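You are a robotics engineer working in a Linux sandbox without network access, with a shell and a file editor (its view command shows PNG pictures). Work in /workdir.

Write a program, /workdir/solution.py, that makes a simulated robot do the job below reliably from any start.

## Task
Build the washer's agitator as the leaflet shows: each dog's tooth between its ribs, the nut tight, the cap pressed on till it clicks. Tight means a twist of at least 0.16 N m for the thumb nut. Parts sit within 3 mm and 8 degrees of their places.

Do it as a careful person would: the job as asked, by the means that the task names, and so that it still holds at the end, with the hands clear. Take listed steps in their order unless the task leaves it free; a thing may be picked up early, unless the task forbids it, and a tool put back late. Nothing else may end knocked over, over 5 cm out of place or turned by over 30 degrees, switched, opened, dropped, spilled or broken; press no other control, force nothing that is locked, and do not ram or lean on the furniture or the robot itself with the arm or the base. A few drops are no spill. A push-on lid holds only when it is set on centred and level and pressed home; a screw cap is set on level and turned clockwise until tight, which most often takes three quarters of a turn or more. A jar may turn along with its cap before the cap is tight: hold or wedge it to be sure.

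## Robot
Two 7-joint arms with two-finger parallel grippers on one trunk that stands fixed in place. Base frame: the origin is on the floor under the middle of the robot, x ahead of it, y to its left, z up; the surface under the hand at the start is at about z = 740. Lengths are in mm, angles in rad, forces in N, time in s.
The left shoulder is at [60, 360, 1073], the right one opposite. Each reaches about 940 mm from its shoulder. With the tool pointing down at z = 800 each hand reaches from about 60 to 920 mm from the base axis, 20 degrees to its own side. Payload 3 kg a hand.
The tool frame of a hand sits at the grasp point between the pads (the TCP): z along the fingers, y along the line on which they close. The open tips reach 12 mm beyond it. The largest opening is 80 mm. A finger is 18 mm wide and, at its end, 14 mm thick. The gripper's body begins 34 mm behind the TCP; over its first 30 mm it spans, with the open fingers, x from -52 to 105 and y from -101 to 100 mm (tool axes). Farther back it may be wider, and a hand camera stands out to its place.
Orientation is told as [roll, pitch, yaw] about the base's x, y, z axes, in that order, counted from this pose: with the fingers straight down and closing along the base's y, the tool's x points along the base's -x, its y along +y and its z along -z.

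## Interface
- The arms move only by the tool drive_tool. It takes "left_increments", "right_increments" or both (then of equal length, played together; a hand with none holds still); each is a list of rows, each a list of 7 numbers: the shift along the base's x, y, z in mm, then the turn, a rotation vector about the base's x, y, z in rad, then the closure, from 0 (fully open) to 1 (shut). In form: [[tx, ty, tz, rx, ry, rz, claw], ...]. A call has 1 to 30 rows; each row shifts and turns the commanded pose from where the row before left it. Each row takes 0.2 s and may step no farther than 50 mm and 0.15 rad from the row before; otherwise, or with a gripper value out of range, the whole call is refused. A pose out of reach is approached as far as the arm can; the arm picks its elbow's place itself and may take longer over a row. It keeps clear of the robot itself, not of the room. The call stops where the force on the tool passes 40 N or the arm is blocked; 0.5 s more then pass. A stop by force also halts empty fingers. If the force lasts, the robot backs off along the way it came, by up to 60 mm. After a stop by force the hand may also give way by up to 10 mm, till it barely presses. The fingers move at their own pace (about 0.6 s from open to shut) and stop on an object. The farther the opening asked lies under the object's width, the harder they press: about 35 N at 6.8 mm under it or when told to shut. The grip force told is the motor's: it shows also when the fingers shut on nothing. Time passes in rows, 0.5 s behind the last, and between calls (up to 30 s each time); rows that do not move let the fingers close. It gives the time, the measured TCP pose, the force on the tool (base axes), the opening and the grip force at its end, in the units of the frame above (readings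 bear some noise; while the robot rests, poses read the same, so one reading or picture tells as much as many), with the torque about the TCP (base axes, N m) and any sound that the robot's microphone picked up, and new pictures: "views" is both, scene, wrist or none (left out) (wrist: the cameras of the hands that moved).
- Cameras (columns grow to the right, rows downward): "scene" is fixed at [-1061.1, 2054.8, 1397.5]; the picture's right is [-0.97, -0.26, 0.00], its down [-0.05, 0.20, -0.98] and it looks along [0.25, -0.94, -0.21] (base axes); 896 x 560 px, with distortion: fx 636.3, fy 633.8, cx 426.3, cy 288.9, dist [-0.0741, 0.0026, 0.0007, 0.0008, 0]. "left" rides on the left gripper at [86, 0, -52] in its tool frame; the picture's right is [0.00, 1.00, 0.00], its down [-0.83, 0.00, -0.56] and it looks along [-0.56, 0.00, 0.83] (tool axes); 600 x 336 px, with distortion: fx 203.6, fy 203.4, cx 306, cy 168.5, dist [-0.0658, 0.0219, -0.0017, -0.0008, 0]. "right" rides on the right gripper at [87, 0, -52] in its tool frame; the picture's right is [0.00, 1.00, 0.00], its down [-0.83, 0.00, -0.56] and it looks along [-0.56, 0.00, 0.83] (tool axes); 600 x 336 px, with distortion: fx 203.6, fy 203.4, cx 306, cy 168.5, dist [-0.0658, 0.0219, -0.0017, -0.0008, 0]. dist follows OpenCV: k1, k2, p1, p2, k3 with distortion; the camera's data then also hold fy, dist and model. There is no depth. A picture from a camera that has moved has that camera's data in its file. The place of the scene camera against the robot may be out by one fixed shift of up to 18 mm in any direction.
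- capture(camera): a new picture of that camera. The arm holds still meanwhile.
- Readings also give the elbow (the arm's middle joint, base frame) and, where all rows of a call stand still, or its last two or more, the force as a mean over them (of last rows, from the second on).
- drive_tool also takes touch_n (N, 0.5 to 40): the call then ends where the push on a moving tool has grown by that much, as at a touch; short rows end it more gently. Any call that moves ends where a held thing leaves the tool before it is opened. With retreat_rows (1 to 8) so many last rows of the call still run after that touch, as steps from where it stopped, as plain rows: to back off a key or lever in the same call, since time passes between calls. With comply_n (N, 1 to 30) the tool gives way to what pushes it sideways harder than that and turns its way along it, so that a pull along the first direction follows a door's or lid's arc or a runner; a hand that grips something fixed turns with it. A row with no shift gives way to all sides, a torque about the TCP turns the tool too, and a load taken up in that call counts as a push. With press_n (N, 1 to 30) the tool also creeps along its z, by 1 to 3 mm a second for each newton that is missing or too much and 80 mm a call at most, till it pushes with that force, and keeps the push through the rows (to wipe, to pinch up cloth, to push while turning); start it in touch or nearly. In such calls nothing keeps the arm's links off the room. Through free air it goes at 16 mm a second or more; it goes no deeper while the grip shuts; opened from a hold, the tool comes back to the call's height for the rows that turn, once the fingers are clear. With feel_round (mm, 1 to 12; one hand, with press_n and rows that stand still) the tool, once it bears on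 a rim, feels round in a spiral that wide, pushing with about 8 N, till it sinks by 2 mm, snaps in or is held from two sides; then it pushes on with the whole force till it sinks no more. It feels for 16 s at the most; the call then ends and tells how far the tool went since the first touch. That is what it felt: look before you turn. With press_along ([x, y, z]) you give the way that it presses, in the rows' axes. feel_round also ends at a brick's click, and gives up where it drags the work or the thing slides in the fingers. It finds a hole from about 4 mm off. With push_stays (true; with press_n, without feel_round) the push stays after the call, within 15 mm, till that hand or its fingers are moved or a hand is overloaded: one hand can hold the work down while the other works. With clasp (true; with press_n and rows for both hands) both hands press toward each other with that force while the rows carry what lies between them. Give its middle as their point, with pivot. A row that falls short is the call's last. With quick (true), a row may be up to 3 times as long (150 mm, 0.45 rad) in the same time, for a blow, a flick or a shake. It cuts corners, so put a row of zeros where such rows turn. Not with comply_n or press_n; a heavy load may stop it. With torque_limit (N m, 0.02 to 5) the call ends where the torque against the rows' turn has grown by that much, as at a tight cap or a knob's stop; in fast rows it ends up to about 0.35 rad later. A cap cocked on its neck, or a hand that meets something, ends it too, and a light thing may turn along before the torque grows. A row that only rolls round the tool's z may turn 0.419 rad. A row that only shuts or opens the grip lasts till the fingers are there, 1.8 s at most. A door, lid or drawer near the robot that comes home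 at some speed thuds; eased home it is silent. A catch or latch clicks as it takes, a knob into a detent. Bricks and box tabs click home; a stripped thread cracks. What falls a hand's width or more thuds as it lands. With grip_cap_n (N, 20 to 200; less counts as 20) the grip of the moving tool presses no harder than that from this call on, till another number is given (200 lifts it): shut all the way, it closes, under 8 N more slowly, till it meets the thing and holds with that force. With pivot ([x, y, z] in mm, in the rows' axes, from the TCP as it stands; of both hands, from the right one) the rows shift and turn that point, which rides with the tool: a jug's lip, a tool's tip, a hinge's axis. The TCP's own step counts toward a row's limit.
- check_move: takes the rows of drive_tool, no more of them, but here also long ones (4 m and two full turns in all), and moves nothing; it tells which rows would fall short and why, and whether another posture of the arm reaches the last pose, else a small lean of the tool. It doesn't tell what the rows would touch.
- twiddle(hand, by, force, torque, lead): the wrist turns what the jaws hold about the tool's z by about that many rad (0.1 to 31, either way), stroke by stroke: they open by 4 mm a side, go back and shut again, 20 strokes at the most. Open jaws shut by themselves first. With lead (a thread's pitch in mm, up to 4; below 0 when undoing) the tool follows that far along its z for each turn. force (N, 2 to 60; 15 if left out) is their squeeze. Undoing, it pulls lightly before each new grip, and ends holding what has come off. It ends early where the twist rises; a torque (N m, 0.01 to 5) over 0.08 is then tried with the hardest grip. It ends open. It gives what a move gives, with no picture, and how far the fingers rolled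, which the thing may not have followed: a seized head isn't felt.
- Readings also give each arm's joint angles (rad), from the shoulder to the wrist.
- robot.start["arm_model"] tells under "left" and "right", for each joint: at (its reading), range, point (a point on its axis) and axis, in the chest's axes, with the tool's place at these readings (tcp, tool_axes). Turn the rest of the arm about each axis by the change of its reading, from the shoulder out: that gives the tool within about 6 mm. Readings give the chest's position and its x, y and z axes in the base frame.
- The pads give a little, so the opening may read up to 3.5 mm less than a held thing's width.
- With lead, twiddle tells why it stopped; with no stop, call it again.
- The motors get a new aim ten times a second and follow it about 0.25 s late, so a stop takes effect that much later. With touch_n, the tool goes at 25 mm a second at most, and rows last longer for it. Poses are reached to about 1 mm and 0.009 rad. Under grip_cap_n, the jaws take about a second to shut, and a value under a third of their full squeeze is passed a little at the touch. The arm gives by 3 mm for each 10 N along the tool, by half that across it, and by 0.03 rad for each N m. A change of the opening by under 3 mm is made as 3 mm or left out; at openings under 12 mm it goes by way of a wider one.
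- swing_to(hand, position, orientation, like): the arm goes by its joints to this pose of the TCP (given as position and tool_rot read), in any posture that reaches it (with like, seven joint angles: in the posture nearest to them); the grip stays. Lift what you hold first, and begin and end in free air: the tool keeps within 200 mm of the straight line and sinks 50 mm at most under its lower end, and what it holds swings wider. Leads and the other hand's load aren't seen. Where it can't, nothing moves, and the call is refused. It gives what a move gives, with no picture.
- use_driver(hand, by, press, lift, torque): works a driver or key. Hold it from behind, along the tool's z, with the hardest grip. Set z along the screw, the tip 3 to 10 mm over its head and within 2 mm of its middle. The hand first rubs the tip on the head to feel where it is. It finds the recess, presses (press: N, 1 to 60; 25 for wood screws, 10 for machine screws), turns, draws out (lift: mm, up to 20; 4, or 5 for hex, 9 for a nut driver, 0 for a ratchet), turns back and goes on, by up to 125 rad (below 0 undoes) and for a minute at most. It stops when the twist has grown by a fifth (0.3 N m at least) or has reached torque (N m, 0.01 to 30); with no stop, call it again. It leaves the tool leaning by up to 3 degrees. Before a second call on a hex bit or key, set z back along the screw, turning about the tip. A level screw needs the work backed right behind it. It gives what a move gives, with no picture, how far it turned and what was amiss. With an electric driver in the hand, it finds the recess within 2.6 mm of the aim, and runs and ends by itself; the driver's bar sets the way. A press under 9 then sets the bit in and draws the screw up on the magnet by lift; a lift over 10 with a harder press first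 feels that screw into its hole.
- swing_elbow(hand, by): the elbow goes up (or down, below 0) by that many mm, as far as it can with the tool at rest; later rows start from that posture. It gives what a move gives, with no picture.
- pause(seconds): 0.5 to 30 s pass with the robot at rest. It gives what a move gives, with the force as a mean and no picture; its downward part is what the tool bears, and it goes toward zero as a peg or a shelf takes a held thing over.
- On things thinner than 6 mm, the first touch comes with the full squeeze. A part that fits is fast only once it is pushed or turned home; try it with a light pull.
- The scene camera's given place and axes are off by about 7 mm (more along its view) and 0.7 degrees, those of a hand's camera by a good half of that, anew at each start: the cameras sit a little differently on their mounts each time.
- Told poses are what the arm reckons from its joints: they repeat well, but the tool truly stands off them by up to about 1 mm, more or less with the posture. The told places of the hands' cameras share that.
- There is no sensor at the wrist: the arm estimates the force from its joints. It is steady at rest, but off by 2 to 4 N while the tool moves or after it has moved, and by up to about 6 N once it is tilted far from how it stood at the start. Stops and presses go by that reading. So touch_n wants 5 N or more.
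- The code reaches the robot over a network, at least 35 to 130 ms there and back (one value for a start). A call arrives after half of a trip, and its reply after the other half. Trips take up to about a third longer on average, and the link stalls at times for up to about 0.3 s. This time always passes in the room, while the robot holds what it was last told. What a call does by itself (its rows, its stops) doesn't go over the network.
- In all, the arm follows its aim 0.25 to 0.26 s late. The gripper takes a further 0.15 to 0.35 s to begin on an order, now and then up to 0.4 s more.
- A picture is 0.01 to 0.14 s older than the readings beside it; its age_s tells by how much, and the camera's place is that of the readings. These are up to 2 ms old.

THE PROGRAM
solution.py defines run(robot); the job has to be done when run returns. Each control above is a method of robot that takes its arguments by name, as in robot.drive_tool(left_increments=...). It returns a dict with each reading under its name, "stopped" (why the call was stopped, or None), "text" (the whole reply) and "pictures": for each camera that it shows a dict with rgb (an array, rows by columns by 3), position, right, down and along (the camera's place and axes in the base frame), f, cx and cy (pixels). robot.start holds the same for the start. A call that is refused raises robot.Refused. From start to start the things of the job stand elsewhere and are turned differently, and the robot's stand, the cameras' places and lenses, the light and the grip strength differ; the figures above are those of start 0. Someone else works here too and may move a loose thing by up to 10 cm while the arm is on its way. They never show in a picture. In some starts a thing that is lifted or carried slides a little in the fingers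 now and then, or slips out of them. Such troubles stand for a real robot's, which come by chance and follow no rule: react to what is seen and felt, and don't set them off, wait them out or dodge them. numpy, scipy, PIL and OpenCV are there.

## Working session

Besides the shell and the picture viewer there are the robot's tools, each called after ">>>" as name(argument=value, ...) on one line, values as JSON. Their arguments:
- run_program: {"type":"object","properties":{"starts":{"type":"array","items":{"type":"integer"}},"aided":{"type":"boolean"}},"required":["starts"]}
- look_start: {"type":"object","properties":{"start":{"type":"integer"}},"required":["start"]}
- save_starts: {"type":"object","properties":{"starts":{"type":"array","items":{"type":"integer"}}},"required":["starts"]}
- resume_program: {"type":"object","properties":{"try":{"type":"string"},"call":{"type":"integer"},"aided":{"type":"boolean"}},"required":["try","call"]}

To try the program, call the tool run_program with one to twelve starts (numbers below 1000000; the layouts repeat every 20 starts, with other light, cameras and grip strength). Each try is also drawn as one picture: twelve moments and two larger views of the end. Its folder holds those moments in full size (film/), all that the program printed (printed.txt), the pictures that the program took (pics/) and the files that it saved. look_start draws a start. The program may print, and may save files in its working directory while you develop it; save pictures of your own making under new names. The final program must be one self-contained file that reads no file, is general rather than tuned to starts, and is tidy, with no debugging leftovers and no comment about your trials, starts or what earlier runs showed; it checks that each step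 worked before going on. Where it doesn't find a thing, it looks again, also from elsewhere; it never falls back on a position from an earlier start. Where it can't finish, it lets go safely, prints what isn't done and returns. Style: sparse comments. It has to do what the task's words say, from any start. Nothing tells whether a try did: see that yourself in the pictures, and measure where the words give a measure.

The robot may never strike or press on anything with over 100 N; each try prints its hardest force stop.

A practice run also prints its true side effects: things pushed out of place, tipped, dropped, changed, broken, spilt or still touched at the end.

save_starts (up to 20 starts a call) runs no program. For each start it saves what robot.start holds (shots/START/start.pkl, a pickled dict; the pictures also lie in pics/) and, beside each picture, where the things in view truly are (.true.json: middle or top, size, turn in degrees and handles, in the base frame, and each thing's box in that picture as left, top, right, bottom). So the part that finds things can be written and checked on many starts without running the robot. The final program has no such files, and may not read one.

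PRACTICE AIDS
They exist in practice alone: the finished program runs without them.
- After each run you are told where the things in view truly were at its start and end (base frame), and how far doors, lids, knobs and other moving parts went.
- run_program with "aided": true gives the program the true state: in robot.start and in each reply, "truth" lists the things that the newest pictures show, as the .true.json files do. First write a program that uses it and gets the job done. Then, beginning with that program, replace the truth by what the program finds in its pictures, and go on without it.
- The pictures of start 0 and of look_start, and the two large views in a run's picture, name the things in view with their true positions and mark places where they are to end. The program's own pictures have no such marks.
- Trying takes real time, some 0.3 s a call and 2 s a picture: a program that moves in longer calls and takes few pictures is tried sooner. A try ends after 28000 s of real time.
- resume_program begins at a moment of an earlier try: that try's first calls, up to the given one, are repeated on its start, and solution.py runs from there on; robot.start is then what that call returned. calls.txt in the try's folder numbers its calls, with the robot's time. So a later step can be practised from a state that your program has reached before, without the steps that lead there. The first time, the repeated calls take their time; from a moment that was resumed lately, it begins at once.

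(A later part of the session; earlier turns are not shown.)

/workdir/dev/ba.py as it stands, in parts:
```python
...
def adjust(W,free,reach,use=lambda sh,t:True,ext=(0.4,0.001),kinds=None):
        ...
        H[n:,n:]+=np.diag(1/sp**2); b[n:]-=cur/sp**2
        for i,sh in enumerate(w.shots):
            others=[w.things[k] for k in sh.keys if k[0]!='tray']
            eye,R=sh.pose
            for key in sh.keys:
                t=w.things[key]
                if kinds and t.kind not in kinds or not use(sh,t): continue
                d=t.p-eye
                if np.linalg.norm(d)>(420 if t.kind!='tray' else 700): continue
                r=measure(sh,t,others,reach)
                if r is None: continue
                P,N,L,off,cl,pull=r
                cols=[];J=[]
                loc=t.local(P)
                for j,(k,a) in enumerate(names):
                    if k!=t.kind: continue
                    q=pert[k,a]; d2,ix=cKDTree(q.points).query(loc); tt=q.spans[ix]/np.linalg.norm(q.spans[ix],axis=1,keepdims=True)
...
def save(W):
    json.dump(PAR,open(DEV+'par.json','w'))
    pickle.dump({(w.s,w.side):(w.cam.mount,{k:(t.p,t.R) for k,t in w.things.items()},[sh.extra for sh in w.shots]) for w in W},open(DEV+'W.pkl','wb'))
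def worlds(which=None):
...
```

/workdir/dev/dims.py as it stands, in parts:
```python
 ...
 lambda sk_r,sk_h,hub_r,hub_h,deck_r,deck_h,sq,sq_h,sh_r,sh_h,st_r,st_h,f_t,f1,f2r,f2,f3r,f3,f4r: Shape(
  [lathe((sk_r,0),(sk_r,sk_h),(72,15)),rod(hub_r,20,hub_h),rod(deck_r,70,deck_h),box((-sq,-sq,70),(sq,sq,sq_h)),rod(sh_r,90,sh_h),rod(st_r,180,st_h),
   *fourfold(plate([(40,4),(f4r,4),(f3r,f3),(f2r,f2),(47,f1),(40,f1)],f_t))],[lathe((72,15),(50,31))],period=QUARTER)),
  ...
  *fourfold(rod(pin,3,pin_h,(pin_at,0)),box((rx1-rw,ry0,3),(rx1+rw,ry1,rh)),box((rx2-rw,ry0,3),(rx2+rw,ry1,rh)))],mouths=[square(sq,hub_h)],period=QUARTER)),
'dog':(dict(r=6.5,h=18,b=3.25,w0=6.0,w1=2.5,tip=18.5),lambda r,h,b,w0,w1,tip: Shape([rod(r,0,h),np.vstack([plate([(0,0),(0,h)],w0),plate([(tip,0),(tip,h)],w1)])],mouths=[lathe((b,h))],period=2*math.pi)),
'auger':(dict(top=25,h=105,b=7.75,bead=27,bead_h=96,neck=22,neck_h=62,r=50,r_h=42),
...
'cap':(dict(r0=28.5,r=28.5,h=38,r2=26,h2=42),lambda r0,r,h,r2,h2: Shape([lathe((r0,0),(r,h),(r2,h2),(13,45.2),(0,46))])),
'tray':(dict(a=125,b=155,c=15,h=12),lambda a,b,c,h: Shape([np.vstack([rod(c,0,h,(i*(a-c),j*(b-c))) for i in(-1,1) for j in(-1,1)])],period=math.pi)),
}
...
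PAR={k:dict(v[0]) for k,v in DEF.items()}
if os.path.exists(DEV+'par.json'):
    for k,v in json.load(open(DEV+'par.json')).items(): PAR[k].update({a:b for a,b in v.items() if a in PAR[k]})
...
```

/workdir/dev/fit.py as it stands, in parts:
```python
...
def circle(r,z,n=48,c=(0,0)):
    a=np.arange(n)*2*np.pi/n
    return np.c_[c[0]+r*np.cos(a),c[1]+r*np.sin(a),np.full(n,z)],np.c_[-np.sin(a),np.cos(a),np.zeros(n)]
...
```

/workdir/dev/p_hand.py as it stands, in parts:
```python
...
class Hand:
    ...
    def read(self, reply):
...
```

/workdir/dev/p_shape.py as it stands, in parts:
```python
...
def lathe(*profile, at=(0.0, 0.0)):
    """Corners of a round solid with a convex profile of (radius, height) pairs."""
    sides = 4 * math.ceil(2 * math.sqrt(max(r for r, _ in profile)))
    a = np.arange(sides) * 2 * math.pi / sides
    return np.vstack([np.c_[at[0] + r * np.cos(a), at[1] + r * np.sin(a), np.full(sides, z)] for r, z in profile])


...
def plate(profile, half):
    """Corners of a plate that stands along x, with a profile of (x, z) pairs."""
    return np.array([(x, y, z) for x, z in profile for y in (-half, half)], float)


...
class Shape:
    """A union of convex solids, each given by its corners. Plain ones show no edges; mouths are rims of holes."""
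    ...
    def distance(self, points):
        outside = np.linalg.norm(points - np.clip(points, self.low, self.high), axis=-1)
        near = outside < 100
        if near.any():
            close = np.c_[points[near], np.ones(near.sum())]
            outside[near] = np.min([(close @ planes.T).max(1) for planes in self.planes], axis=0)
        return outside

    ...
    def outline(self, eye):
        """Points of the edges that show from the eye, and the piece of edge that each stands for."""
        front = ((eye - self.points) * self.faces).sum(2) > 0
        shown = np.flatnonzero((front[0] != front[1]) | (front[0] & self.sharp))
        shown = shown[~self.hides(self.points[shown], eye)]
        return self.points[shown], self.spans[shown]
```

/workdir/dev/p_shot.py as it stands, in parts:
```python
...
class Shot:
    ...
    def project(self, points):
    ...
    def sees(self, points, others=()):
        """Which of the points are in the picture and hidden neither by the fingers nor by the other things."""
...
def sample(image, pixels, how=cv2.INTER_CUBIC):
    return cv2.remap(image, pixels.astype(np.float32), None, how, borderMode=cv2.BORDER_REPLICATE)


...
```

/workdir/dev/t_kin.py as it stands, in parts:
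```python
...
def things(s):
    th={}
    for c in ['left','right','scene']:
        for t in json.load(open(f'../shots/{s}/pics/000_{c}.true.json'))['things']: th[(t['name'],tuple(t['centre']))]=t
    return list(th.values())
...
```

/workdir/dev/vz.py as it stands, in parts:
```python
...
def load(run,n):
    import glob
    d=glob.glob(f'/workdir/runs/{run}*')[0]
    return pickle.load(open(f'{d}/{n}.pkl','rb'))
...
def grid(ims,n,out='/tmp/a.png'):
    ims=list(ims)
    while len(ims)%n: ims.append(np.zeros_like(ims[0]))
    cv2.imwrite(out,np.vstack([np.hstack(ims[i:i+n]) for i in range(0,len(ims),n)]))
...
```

View /tmp/a.png

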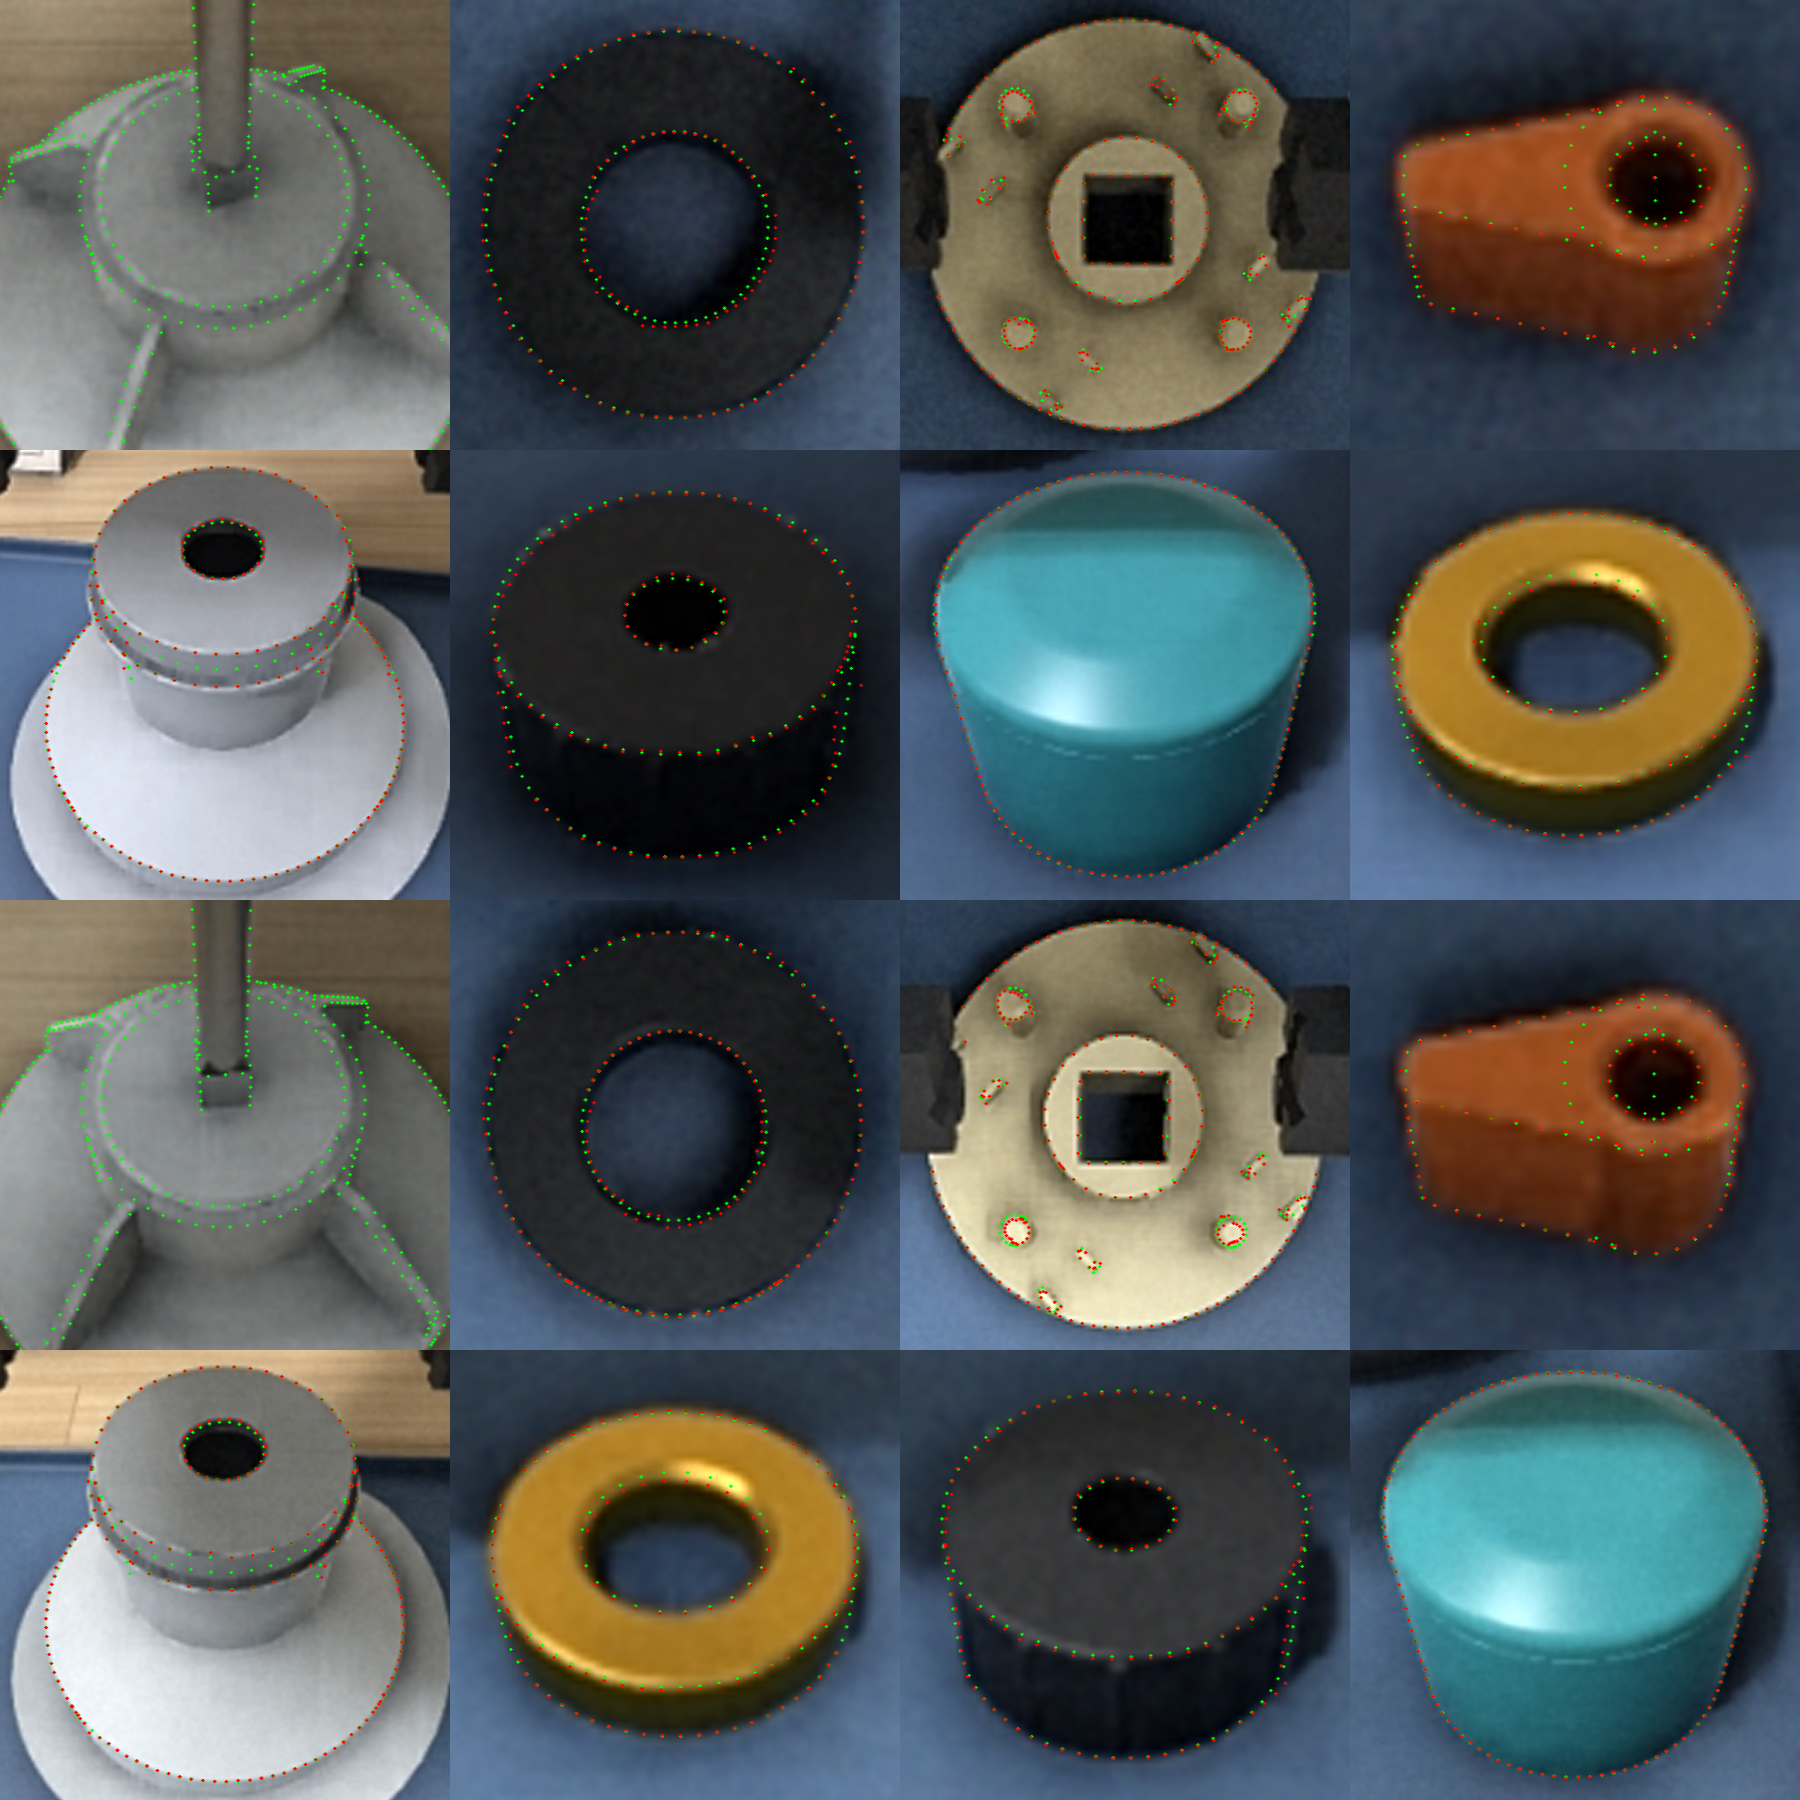

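```bash
cd /workdir/dev; export OMP_NUM_THREADS=1 OPENBLAS_NUM_THREADS=1; python3 - <<'EOF'
import json
p=json.load(open('par.json')); p['base'].update(deck_h=78,st_r=4,sh_h=188); json.dump(p,open('par.json','w'))
s=open('dims.py').read()
s=s.replace("rod(deck_r,70,deck_h)","rod(deck_r,hub_h,deck_h)").replace("rod(sh_r,90,sh_h),rod(st_r,180,st_h)","lathe((sh_r,90),(sh_r,sh_h-1),(sh_r-1,sh_h)),lathe((st_r,180),(st_r,st_h-0.8),(st_r-0.8,st_h))")
s=s.replace("Shape([rod(r,0,h),np.vstack([plate([(0,0),(0,h)],w0),plate([(tip,0),(tip,h)],w1)])]","Shape([np.vstack([rod(r,0,h),plate([(tip,0),(tip,h)],w1)])]")
open('dims.py','w').write(s)
EOF
cat > t3.py <<'EOF'
from ba import *
W=worlds()
free={'base':[a for a in PAR['base'] if a not in('sk_r',)],'dog':['b','w1','tip','r','h'],'cam':[a for a in PAR['cam'] if a not in('r',)],'cap':list(PAR['cap'])}
for r in (3,2,2,2,1.5,1.5): adjust(W,free,r)
for k in free: print(k,PAR[k])
save(W)
EOF
python3 t3.py
cat > t5.py <<'EOF'
from ba import *
import matplotlib; matplotlib.use('Agg'); import matplotlib.pyplot as plt
W=worlds()
rng=np.random.default_rng(0)
def tint(rgb): 
    l=np.log(rgb+8); return np.stack([l[...,0]-l[...,2],l[...,1]-(l[...,0]+l[...,2])/2,l.mean(-1)],-1)
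D={}
for w in W:
    ref=None; refs=[]
    for sh in w.shots:
        T=tint(sh.rgb); things=[w.things[k] for k in sh.keys]
        P=np.c_[rng.uniform(340,680,800),rng.uniform(-500,550,800),np.full(800,740)]
        ok=sh.sees(P+UP*.5,list(w.things.values()))
        wood=sample(T,sh.project(P[ok])[None])[0] if ok.sum()>20 else None
        if wood is None: continue
        ref=np.median(wood,0); refs.append(ref)
        if sh.name not in('wide','tray','tray2'): continue
        D.setdefault('wood',[]).append(wood[:100]-ref)
        for t in things:
            Q=rng.uniform(t.shape.low,t.shape.high,(3000,3)); Q=Q[t.shape.distance(Q)<-1.5][:100]@t.R.T+t.p
            ok=sh.sees(Q,[o for o in things if o is not t and o.kind!='tray'])
            if ok.any(): D.setdefault(t.kind,[]).append(sample(T,sh.project(Q[ok])[None])[0]-ref)
    print(w.s,w.side,np.median(refs,0),np.std(refs,0),refs[0])
f,ax=plt.subplots(1,2,figsize=(20,10))
col=dict(wood='peru',tray='b',base='pink',ring='k',cam='y',dog='r',auger='gray',bearing='orange',nut='purple',cap='c')
for k,v in D.items():
    v=np.vstack(v); print(k,np.percentile(v,[10,50,90],axis=0).T.round(2).tolist()); v=v[rng.permutation(len(v))[:800]]
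    ax[0].scatter(v[:,0],v[:,1],s=4,c=col[k],label=k); ax[1].scatter(v[:,0],v[:,2],s=4,c=col[k])
ax[0].legend(); ax[0].grid(); ax[1].grid(); plt.tight_layout(); plt.savefig('/tmp/a.png',dpi=90)
EOF
python3 t5.py
```

```text
3 {'tray': (0.912, 0.681), 'base': (0.782, 0.628), 'bearing': (0.86, 0.627), 'ring': (0.892, 0.586), 'dog': (0.926, 0.557), 'cam': (0.864, 0.707), 'auger': (0.782, 0.587), 'nut': (0.889, 0.512), 'cap': (0.876, 0.663)}
2 {'tray': (0.942, 0.705), 'base': (0.816, 0.666), 'bearing': (0.882, 0.634), 'ring': (0.917, 0.594), 'cam': (0.887, 0.719), 'dog': (0.935, 0.598), 'auger': (0.813, 0.604), 'nut': (0.911, 0.52), 'cap': (0.886, 0.667)}
2 {'tray': (0.94, 0.705), 'base': (0.815, 0.672), 'bearing': (0.88, 0.64), 'ring': (0.918, 0.596), 'cam': (0.887, 0.719), 'dog': (0.932, 0.601), 'auger': (0.812, 0.603), 'nut': (0.912, 0.523), 'cap': (0.884, 0.668)}
2 {'tray': (0.939, 0.704), 'base': (0.816, 0.673), 'bearing': (0.88, 0.639), 'ring': (0.916, 0.597), 'cam': (0.887, 0.719), 'dog': (0.932, 0.602), 'auger': (0.81, 0.604), 'nut': (0.911, 0.524), 'cap': (0.882, 0.671)}
1.5 {'tray': (0.942, 0.706), 'base': (0.825, 0.676), 'bearing': (0.88, 0.643), 'ring': (0.927, 0.596), 'cam': (0.892, 0.722), 'dog': (0.932, 0.602), 'auger': (0.821, 0.608), 'nut': (0.921, 0.527), 'cap': (0.883, 0.674)}
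1.5 {'tray': (0.941, 0.7), 'base': (0.825, 0.676), 'bearing': (0.881, 0.643), 'ring': (0.927, 0.596), 'dog': (0.931, 0.602), 'cam': (0.892, 0.72), 'auger': (0.819, 0.606), 'nut': (0.92, 0.526), 'cap': (0.884, 0.672)}
base {'sk_r': 100, 'sk_h': 3.644, 'hub_r': 47.816, 'hub_h': 75.102, 'deck_r': 40.514, 'deck_h': 78.921, 'sq': 8.026, 'sq_h': 100.136, 'sh_r': 7.433, 'sh_h': 188.301, 'st_r': 3.705, 'st_h': 203.033, 'f_t': 2.358, 'f1': 68.665, 'f2r': 60.029, 'f2': 63.62, 'f3r': 95.085, 'f3': 23.878, 'f4r': 96.97}
dog {'r': 6.457, 'h': 17.193, 'b': 3.374, 'w0': 6.387, 'w1': 2.238, 'tip': 18.271}
cam {'r': 41, 'h': 5.86, 'hub': 15.057, 'hub_h': 17.781, 'pin': 2.995, 'pin_h': 16.618, 'pin_at': 29.941, 'sq': 8.309, 'rx1': 24.16, 'rx2': 35.771, 'ry0': 11.092, 'ry1': 16.412, 'rw': 0.89, 'rh': 9.093}
cap {'r0': 28.619, 'r': 28.683, 'h': 37.881, 'r2': 27.588, 'h2': 39.998}Traceback (most recent call last):
  File "/workdir/dev/t5.py", line 2, in <module>
    import matplotlib; matplotlib.use('Agg'); import matplotlib.pyplot as plt
    ^^^^^^^^^^^^^^^^^
ModuleNotFoundError: No module named 'matplotlib'
```

View /tmp/a.png

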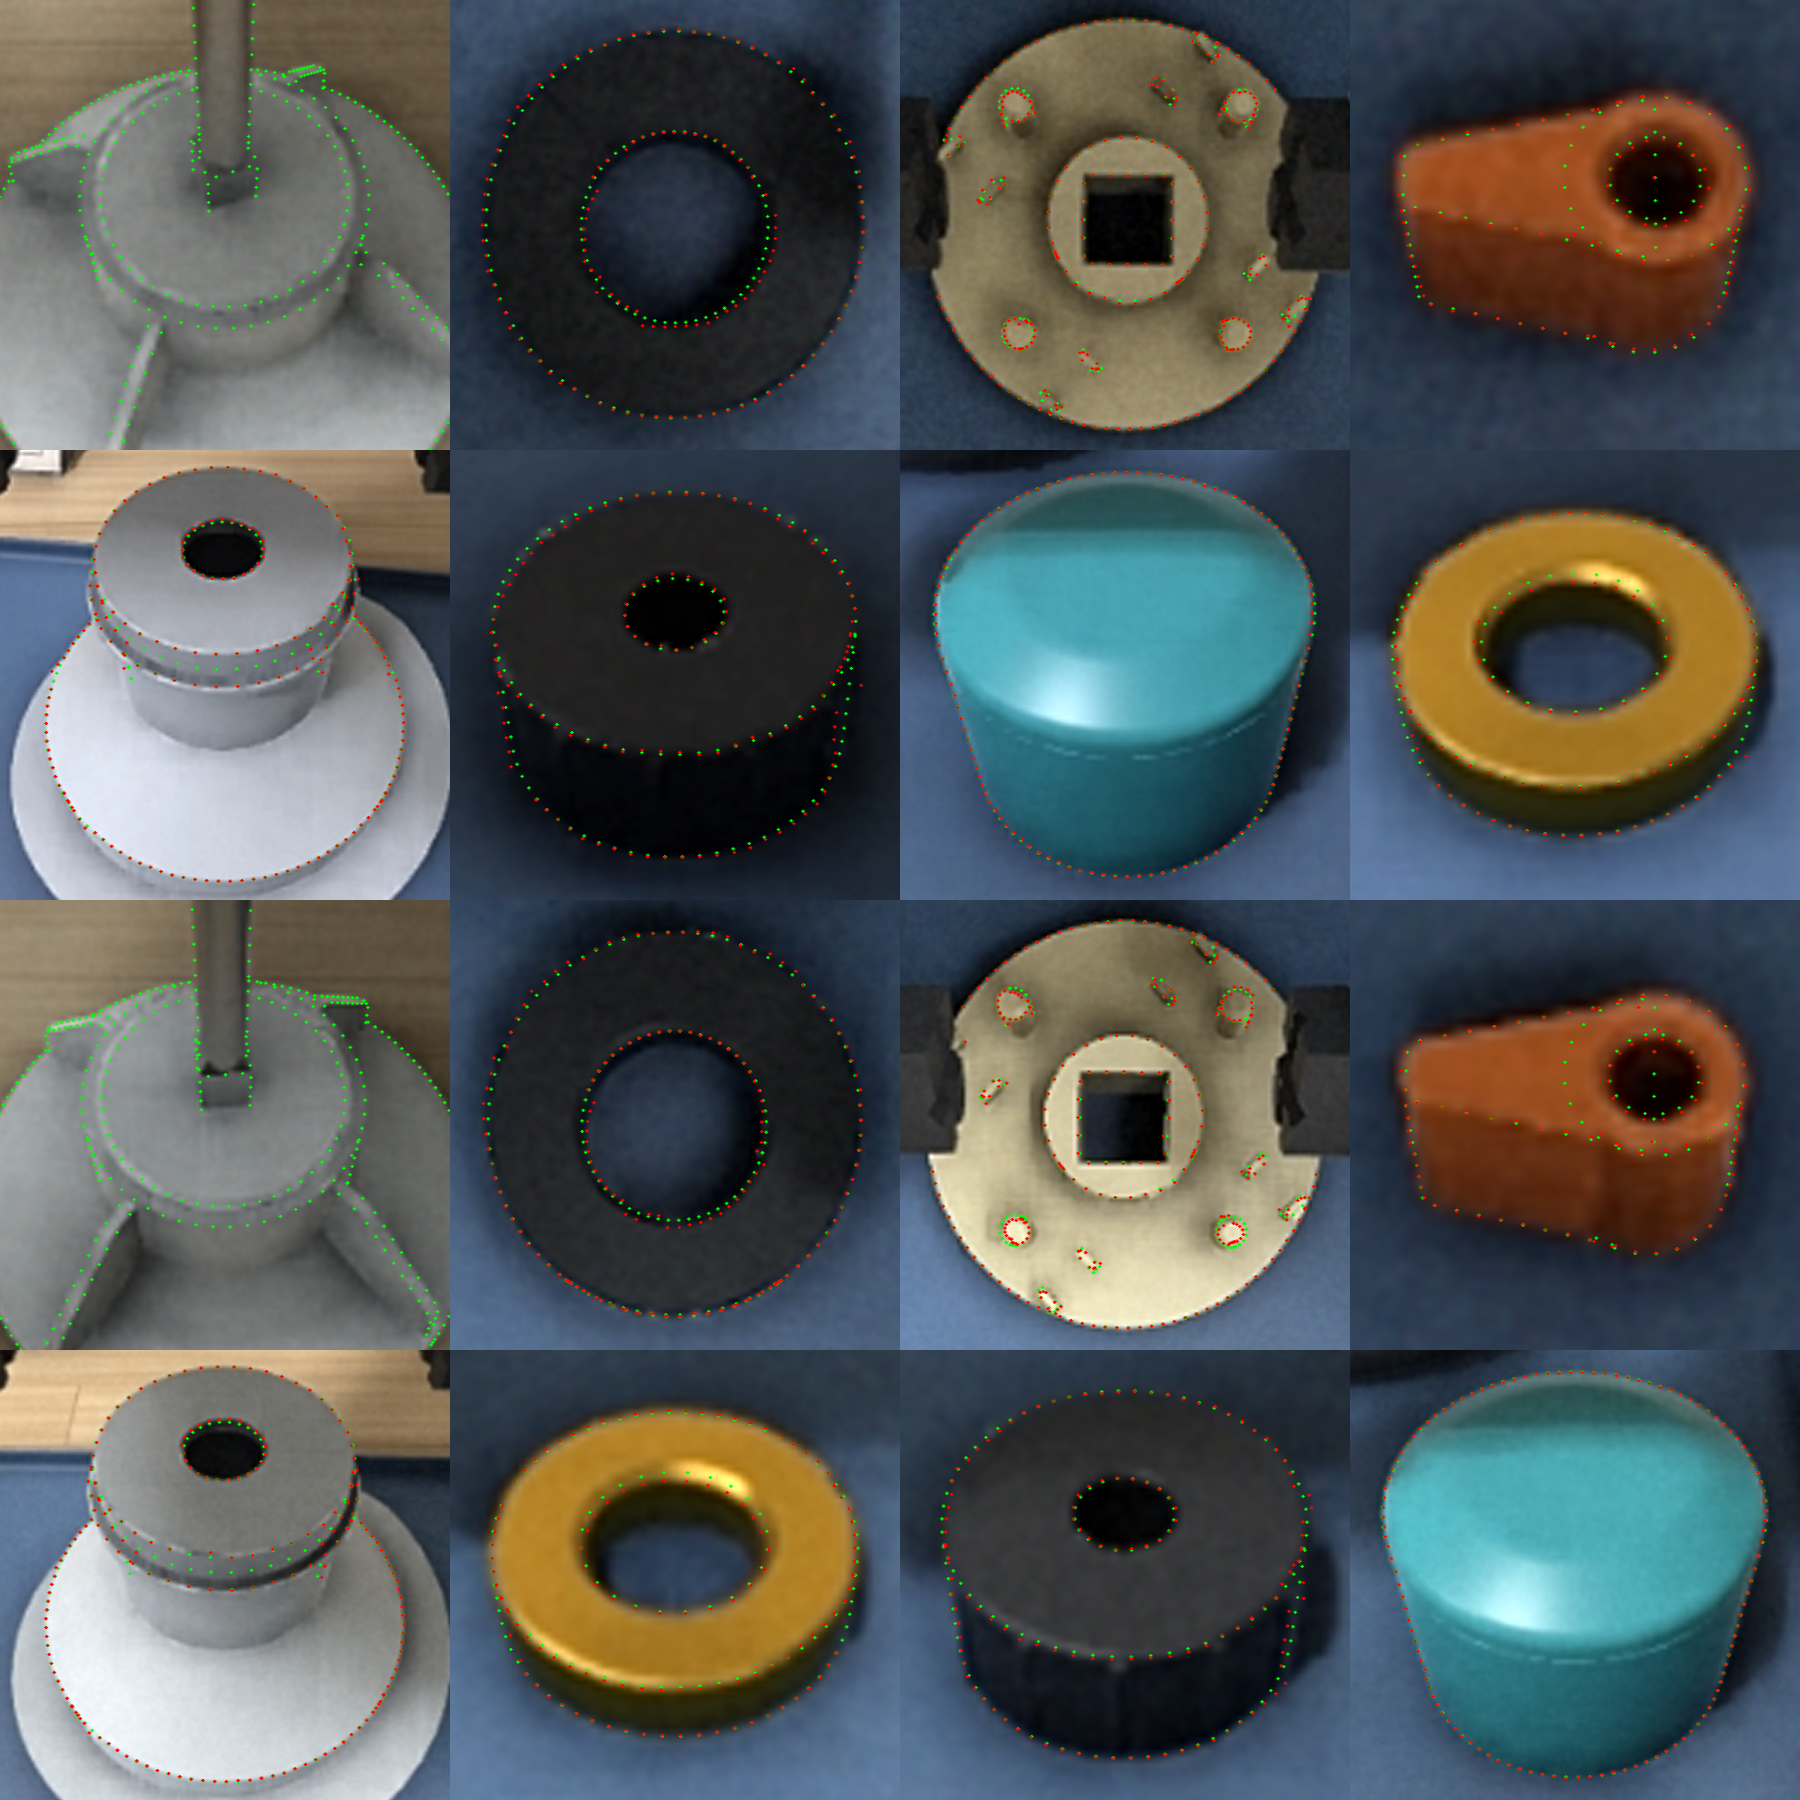

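```bash
cd /workdir/dev; export OMP_NUM_THREADS=1 OPENBLAS_NUM_THREADS=1; python3 - <<'EOF'
s=open('t5.py').read()
s=s.replace("import matplotlib; matplotlib.use('Agg'); import matplotlib.pyplot as plt\n","")
s=s[:s.index("f,ax=")]+'''
col=dict(wood=(60,130,200),tray=(255,0,0),base=(200,160,255),ring=(0,0,0),cam=(0,200,200),dog=(0,0,255),auger=(128,128,128),bearing=(0,140,0),nut=(160,0,160),cap=(200,200,0))
im=np.full((600,1400,3),255,np.uint8)
for k,v in D.items():
    v=np.vstack(v); print(k,np.percentile(v,[10,50,90],axis=0).T.round(2).tolist()); v=v[rng.permutation(len(v))[:800]]
    for a in v:
        cv2.circle(im,(int(380+a[0]*220),int(300-a[1]*500)),1,col[k],-1); cv2.circle(im,(int(1080+a[0]*220),int(150-a[2]*170)),1,col[k],-1)
cv2.imwrite('/tmp/a.png',im)
'''
open('t5.py','w').write(s)
EOF
python3 t5.py
```

```text
0 left [0.507 0.065 4.797] [0.024 0.002 0.153] [0.481 0.063 4.935]
0 right [0.442 0.052 4.902] [0.015 0.002 0.078] [0.418 0.048 5.047]
16 left [0.351 0.043 4.885] [0.026 0.003 0.157] [0.34  0.04  4.974]
16 right [0.345 0.046 4.944] [0.016 0.002 0.107] [0.315 0.041 5.005]
10 left [0.307 0.042 5.013] [0.024 0.001 0.137] [0.284 0.041 5.035]
10 right [0.341 0.055 5.081] [0.02  0.001 0.086] [0.316 0.052 5.148]
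13 left [0.325 0.047 4.878] [0.018 0.002 0.123] [0.297 0.045 4.95 ]
13 right [0.329 0.025 5.097] [0.013 0.002 0.076] [0.324 0.023 5.041]
3 left [0.352 0.02  4.929] [0.018 0.002 0.122] [0.356 0.021 4.938]
3 right [0.316 0.018 5.03 ] [0.027 0.005 0.087] [0.319 0.018 5.052]
6 left [0.279 0.043 4.902] [0.016 0.002 0.087] [0.28  0.044 4.873]
6 right [0.329 0.04  5.04 ] [0.037 0.006 0.16 ] [0.308 0.038 5.096]
8 left [0.387 0.051 4.698] [0.038 0.006 0.09 ] [0.384 0.049 4.698]
8 right [0.357 0.046 4.867] [0.012 0.003 0.076] [0.344 0.043 4.983]
wood [[-0.07, 0.0, 0.07], [-0.01, 0.0, 0.01], [-0.36, -0.0, 0.14]]
base [[-0.36, -0.32, -0.23], [-0.04, -0.03, -0.02], [-0.43, 0.21, 0.39]]
ring [[-0.73, -0.42, -0.33], [-0.07, -0.05, -0.03], [-1.61, -1.28, -1.01]]
cam [[-0.11, -0.01, 0.13], [0.01, 0.03, 0.06], [-1.17, -0.2, 0.18]]
dog [[0.42, 0.73, 1.14], [-0.19, -0.09, -0.04], [-1.7, -0.8, -0.2]]
auger [[-0.4, -0.37, -0.31], [-0.04, -0.04, -0.02], [-0.56, -0.07, 0.17]]
bearing [[-0.29, 0.12, 0.62], [-0.05, 0.11, 0.2], [-1.17, -0.46, 0.49]]
nut [[-0.49, -0.39, -0.35], [-0.07, -0.05, -0.03], [-1.73, -1.07, -0.48]]
cap [[-1.23, -1.08, -0.93], [0.2, 0.29, 0.32], [-0.93, -0.38, -0.14]]
tray [[-0.82, -0.73, -0.67], [-0.06, -0.05, -0.03], [-0.96, -0.55, -0.29]]
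```

View /tmp/a.png

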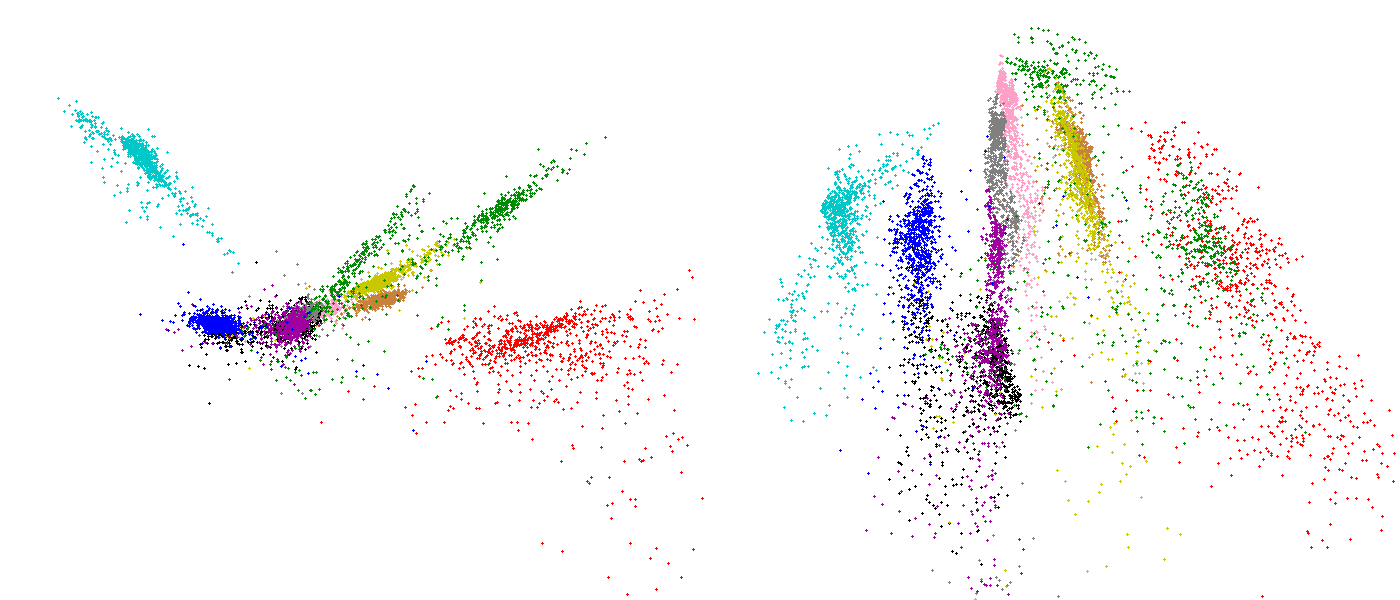

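```bash
cd /workdir/dev; export OMP_NUM_THREADS=1 OPENBLAS_NUM_THREADS=1; python3 - <<'EOF'
s=open('dims.py').read()
s=s.replace("'tray':(dict","""'leaflet':(dict(w=210,y0=-96,z0=1,y1=45,z1=265),lambda w,y0,z0,y1,z1: Shape([np.array([(x,y,z) for x in(-w,w) for y,z in((y0,z0),(y0+3,z0-1),(y1+3,z1-1),(y1,z1))])],period=2*math.pi)),
'tray':(dict""")
open('dims.py','w').write(s)
EOF
cat > t6.py <<'EOF'
from ba import *
W=worlds([16,13])
ims=[]
for w in W:
    if w.side!='right': continue
    for sh in w.shots:
        if sh.name in('wide','base3','base4','base7','base8'):
            for k in sh.keys:
                if k[0]=='leaflet':
                    P=sh.outline(w.things[k])[0]; im=sh.picture['rgb'][...,::-1].copy()
                    for a in sh.project(P): cv2.circle(im,(int(a[0]),int(a[1])),1,(0,255,0),-1)
                    ims.append(cv2.rotate(im,cv2.ROTATE_180))
grid(ims[:9],3)
EOF
python3 t6.py
```

```text
(no output)
```

View /tmp/a.png

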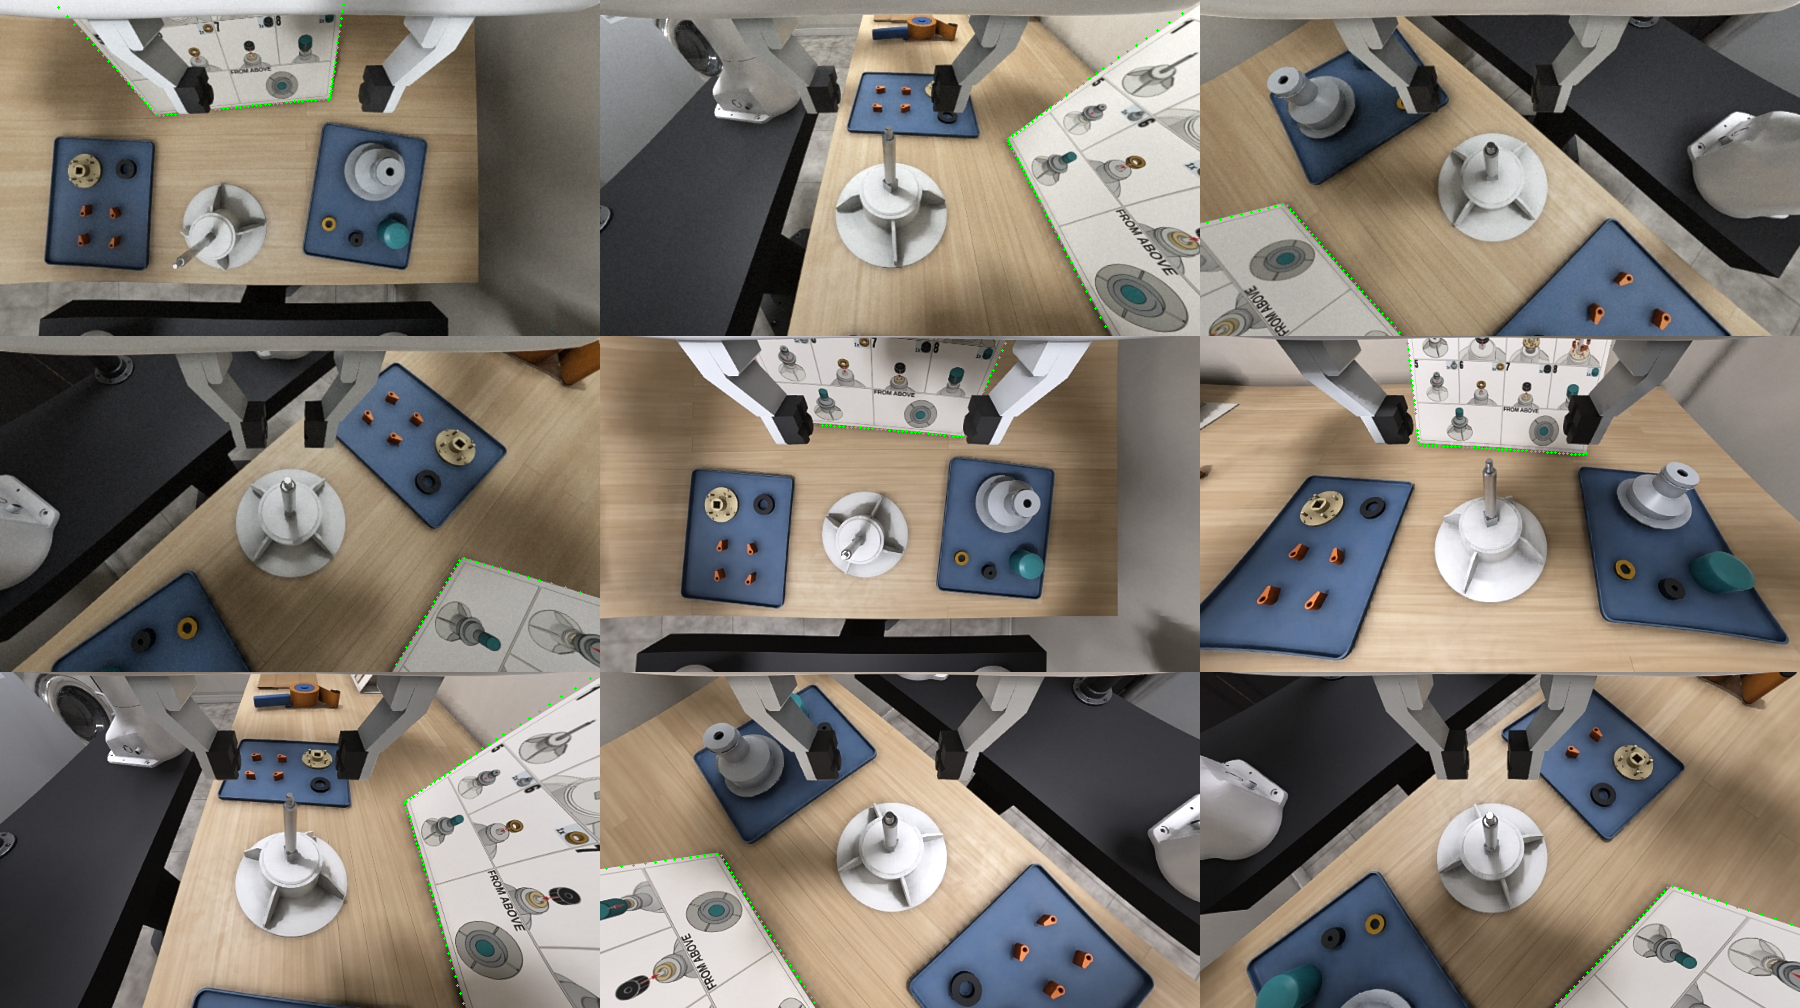

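```bash
cd /workdir/dev; export OMP_NUM_THREADS=1 OPENBLAS_NUM_THREADS=1; sed -i "s/(420 if t.kind!='tray' else 700)/(420 if t.kind not in('tray','leaflet') else 900)/" ba.py; cat > t3.py <<'EOF'
from ba import *
W=worlds()
free={'leaflet':['w','y0','y1']}
for r in (6,4,3,2,2): adjust(W,free,r)
for k in PAR: print(k,PAR[k])
save(W)
for w in W[:4]: print([(k,(t.p-w.p0[k][0]).round(1)) for k,t in w.things.items() if k[0]=='leaflet'])
d={}
for w in W:
    for k,t in w.things.items(): d.setdefault(t.kind,[]).append(t.p-w.p0[k][0])
for k in d: print(k,np.median(d[k],0),np.median(np.abs(d[k]),0))
EOF
python3 t3.py; mkdir -p ba_old; cp p_shape.py p_shot.py p_room.py p_kin.py dims.py dv.py ba.py ba_old/; python3 - <<'EOF'
import pickle,glob
for d in sorted(glob.glob('/workdir/runs/0[01][89 0-3]*')):
    print(d,[f.split('/')[-1][:-4] for f in sorted(glob.glob(d+'/*.pkl'))])
EOF
```

```text
6 {'tray': (0.818, 0.621), 'leaflet': (0.504, 0.118), 'base': (0.681, 0.584), 'bearing': (0.816, 0.598), 'ring': (0.852, 0.564), 'cam': (0.778, 0.647), 'dog': (0.85, 0.553), 'auger': (0.696, 0.525), 'nut': (0.843, 0.494), 'cap': (0.829, 0.647)}
4 {'tray': (0.884, 0.636), 'leaflet': (0.974, 0.628), 'base': (0.748, 0.615), 'bearing': (0.854, 0.59), 'ring': (0.882, 0.553), 'dog': (0.911, 0.56), 'cam': (0.835, 0.674), 'auger': (0.76, 0.553), 'nut': (0.871, 0.48), 'cap': (0.867, 0.61)}
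3 {'tray': (0.923, 0.67), 'leaflet': (0.978, 0.883), 'base': (0.784, 0.647), 'bearing': (0.871, 0.615), 'ring': (0.899, 0.569), 'dog': (0.928, 0.58), 'cam': (0.865, 0.702), 'auger': (0.811, 0.602), 'nut': (0.891, 0.501), 'cap': (0.881, 0.632)}
2 {'tray': (0.944, 0.69), 'leaflet': (0.977, 0.9), 'base': (0.816, 0.67), 'bearing': (0.887, 0.637), 'ring': (0.917, 0.581), 'dog': (0.933, 0.593), 'cam': (0.887, 0.716), 'auger': (0.837, 0.62), 'nut': (0.914, 0.518), 'cap': (0.887, 0.648)}
2 {'tray': (0.94, 0.685), 'leaflet': (0.975, 0.901), 'base': (0.816, 0.67), 'bearing': (0.885, 0.642), 'ring': (0.916, 0.585), 'dog': (0.932, 0.597), 'cam': (0.886, 0.718), 'auger': (0.836, 0.619), 'nut': (0.912, 0.519), 'cap': (0.883, 0.659)}
base {'sk_r': 100, 'sk_h': 3.644, 'hub_r': 47.816, 'hub_h': 75.102, 'deck_r': 40.514, 'deck_h': 78.921, 'sq': 8.026, 'sq_h': 100.136, 'sh_r': 7.433, 'sh_h': 188.301, 'st_r': 3.705, 'st_h': 203.033, 'f_t': 2.358, 'f1': 68.665, 'f2r': 60.029, 'f2': 63.62, 'f3r': 95.085, 'f3': 23.878, 'f4r': 96.97}
ring {'r': 23.985, 'h': 7.973, 'b': 11.887}
cam {'r': 41, 'h': 5.86, 'hub': 15.057, 'hub_h': 17.781, 'pin': 2.995, 'pin_h': 16.618, 'pin_at': 29.941, 'sq': 8.309, 'rx1': 24.16, 'rx2': 35.771, 'ry0': 11.092, 'ry1': 16.412, 'rw': 0.89, 'rh': 9.093}
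dog {'r': 6.457, 'h': 17.193, 'b': 3.374, 'w0': 6.387, 'w1': 2.238, 'tip': 18.271}
auger {'top': 25.114, 'h': 105, 'b': 7.821, 'bead': 27.013, 'bead_h': 97.67, 'neck': 22.922, 'neck_h': 70.787, 'r': 48.12, 'r_h': 47.846}
bearing {'r': 15.974, 'h': 7.089, 'b': 8.213}
nut {'r': 15.475, 'h': 14.172, 'b': 4.272}
cap {'r0': 28.619, 'r': 28.683, 'h': 37.881, 'r2': 27.588, 'h2': 39.998}
leaflet {'w': 211.071, 'y0': -101.016, 'z0': 1, 'y1': 50.359, 'z1': 265}
tray {'a': 124.78, 'b': 154.719, 'c': 14.175, 'h': 9.55}
[(('leaflet', 843.0, -16.0), array([6.7, 1.2, 1.7]))]
[(('leaflet', 843.0, -16.0), array([ 6.5, -0.2,  2.3]))]
[(('leaflet', 768.0, 9.0), array([ 5.6, -0.9,  2.3]))]
[(('leaflet', 768.0, 9.0), array([5.3, 0.5, 2.3]))]
base [ 0.048  0.019 -1.205] [0.116 0.234 1.205]
ring [ 0.047  0.822 -0.012] [0.175 0.822 0.016]
cam [ 0.     0.    -0.123] [0.005 0.255 0.123]
dog [0. 0. 0.] [0.06  0.044 0.009]
auger [ 0.    -0.066 -0.354] [0.019 0.066 0.354]
bearing [-0.258 -0.636 -0.25 ] [0.544 0.696 0.25 ]
nut [ 0.     0.    -0.094] [0.122 0.09  0.094]
cap [0. 0. 0.] [0. 0. 0.]
tray [ 0.186 -0.224  0.773] [0.625 0.95  0.773]
leaflet [6.004 0.058 2.306] [6.004 0.759 2.306]
/workdir/runs/002_start1 []
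/workdir/runs/003_start0 ['base', 'leaf0', 'leaf1', 'leaf2', 'leaf3', 'leaf4', 'leaf5', 'leaf6', 'trayL', 'trayR', 'trayR2']
/workdir/runs/008_start0 ['cam_after', 'cam_held', 'cam_hover', 'cam_low', 'cam_mid', 'cam_pre', 'cam_rel', 'ring_after', 'ring_held', 'ring_hover', 'ring_low', 'ring_mid', 'ring_pre', 'ring_rel']
/workdir/runs/009_start0 ['cam_after', 'cam_hover', 'cam_low', 'cam_mid', 'cam_pre', 'cam_rel', 'ring_after', 'ring_hover', 'ring_low', 'ring_pre']
/workdir/runs/010_start0 ['dog0_after', 'dog0_high', 'dog0_hover', 'dog0_low', 'dog0_pre', 'dog1_after', 'dog1_high', 'dog1_hover', 'dog1_low', 'dog1_pre', 'dog2_after', 'dog2_high', 'dog2_hover', 'dog2_low', 'dog2_pre', 'dog3_after', 'dog3_high', 'dog3_hover', 'dog3_low', 'dog3_pre', 'dogs_done']
/workdir/runs/011_start0 ['aug_1', 'aug_2', 'aug_3', 'aug_after', 'aug_grip', 'aug_high', 'aug_over', 'aug_pre', 'aug_side', 'dog3_after']
/workdir/runs/012_start0 ['brg_3', 'brg_after', 'brg_grip', 'brg_high', 'brg_over', 'brg_pre', 'nut_3', 'nut_grip', 'nut_high', 'nut_over', 'nut_pre', 'nut_t0', 'nut_t1', 'nut_t2']
/workdir/runs/013_start0 ['cap_3', 'cap_4', 'cap_after', 'cap_grip', 'cap_high', 'cap_over', 'cap_pre']
/workdir/runs/018_start10 []
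/workdir/runs/019_start10 []
```

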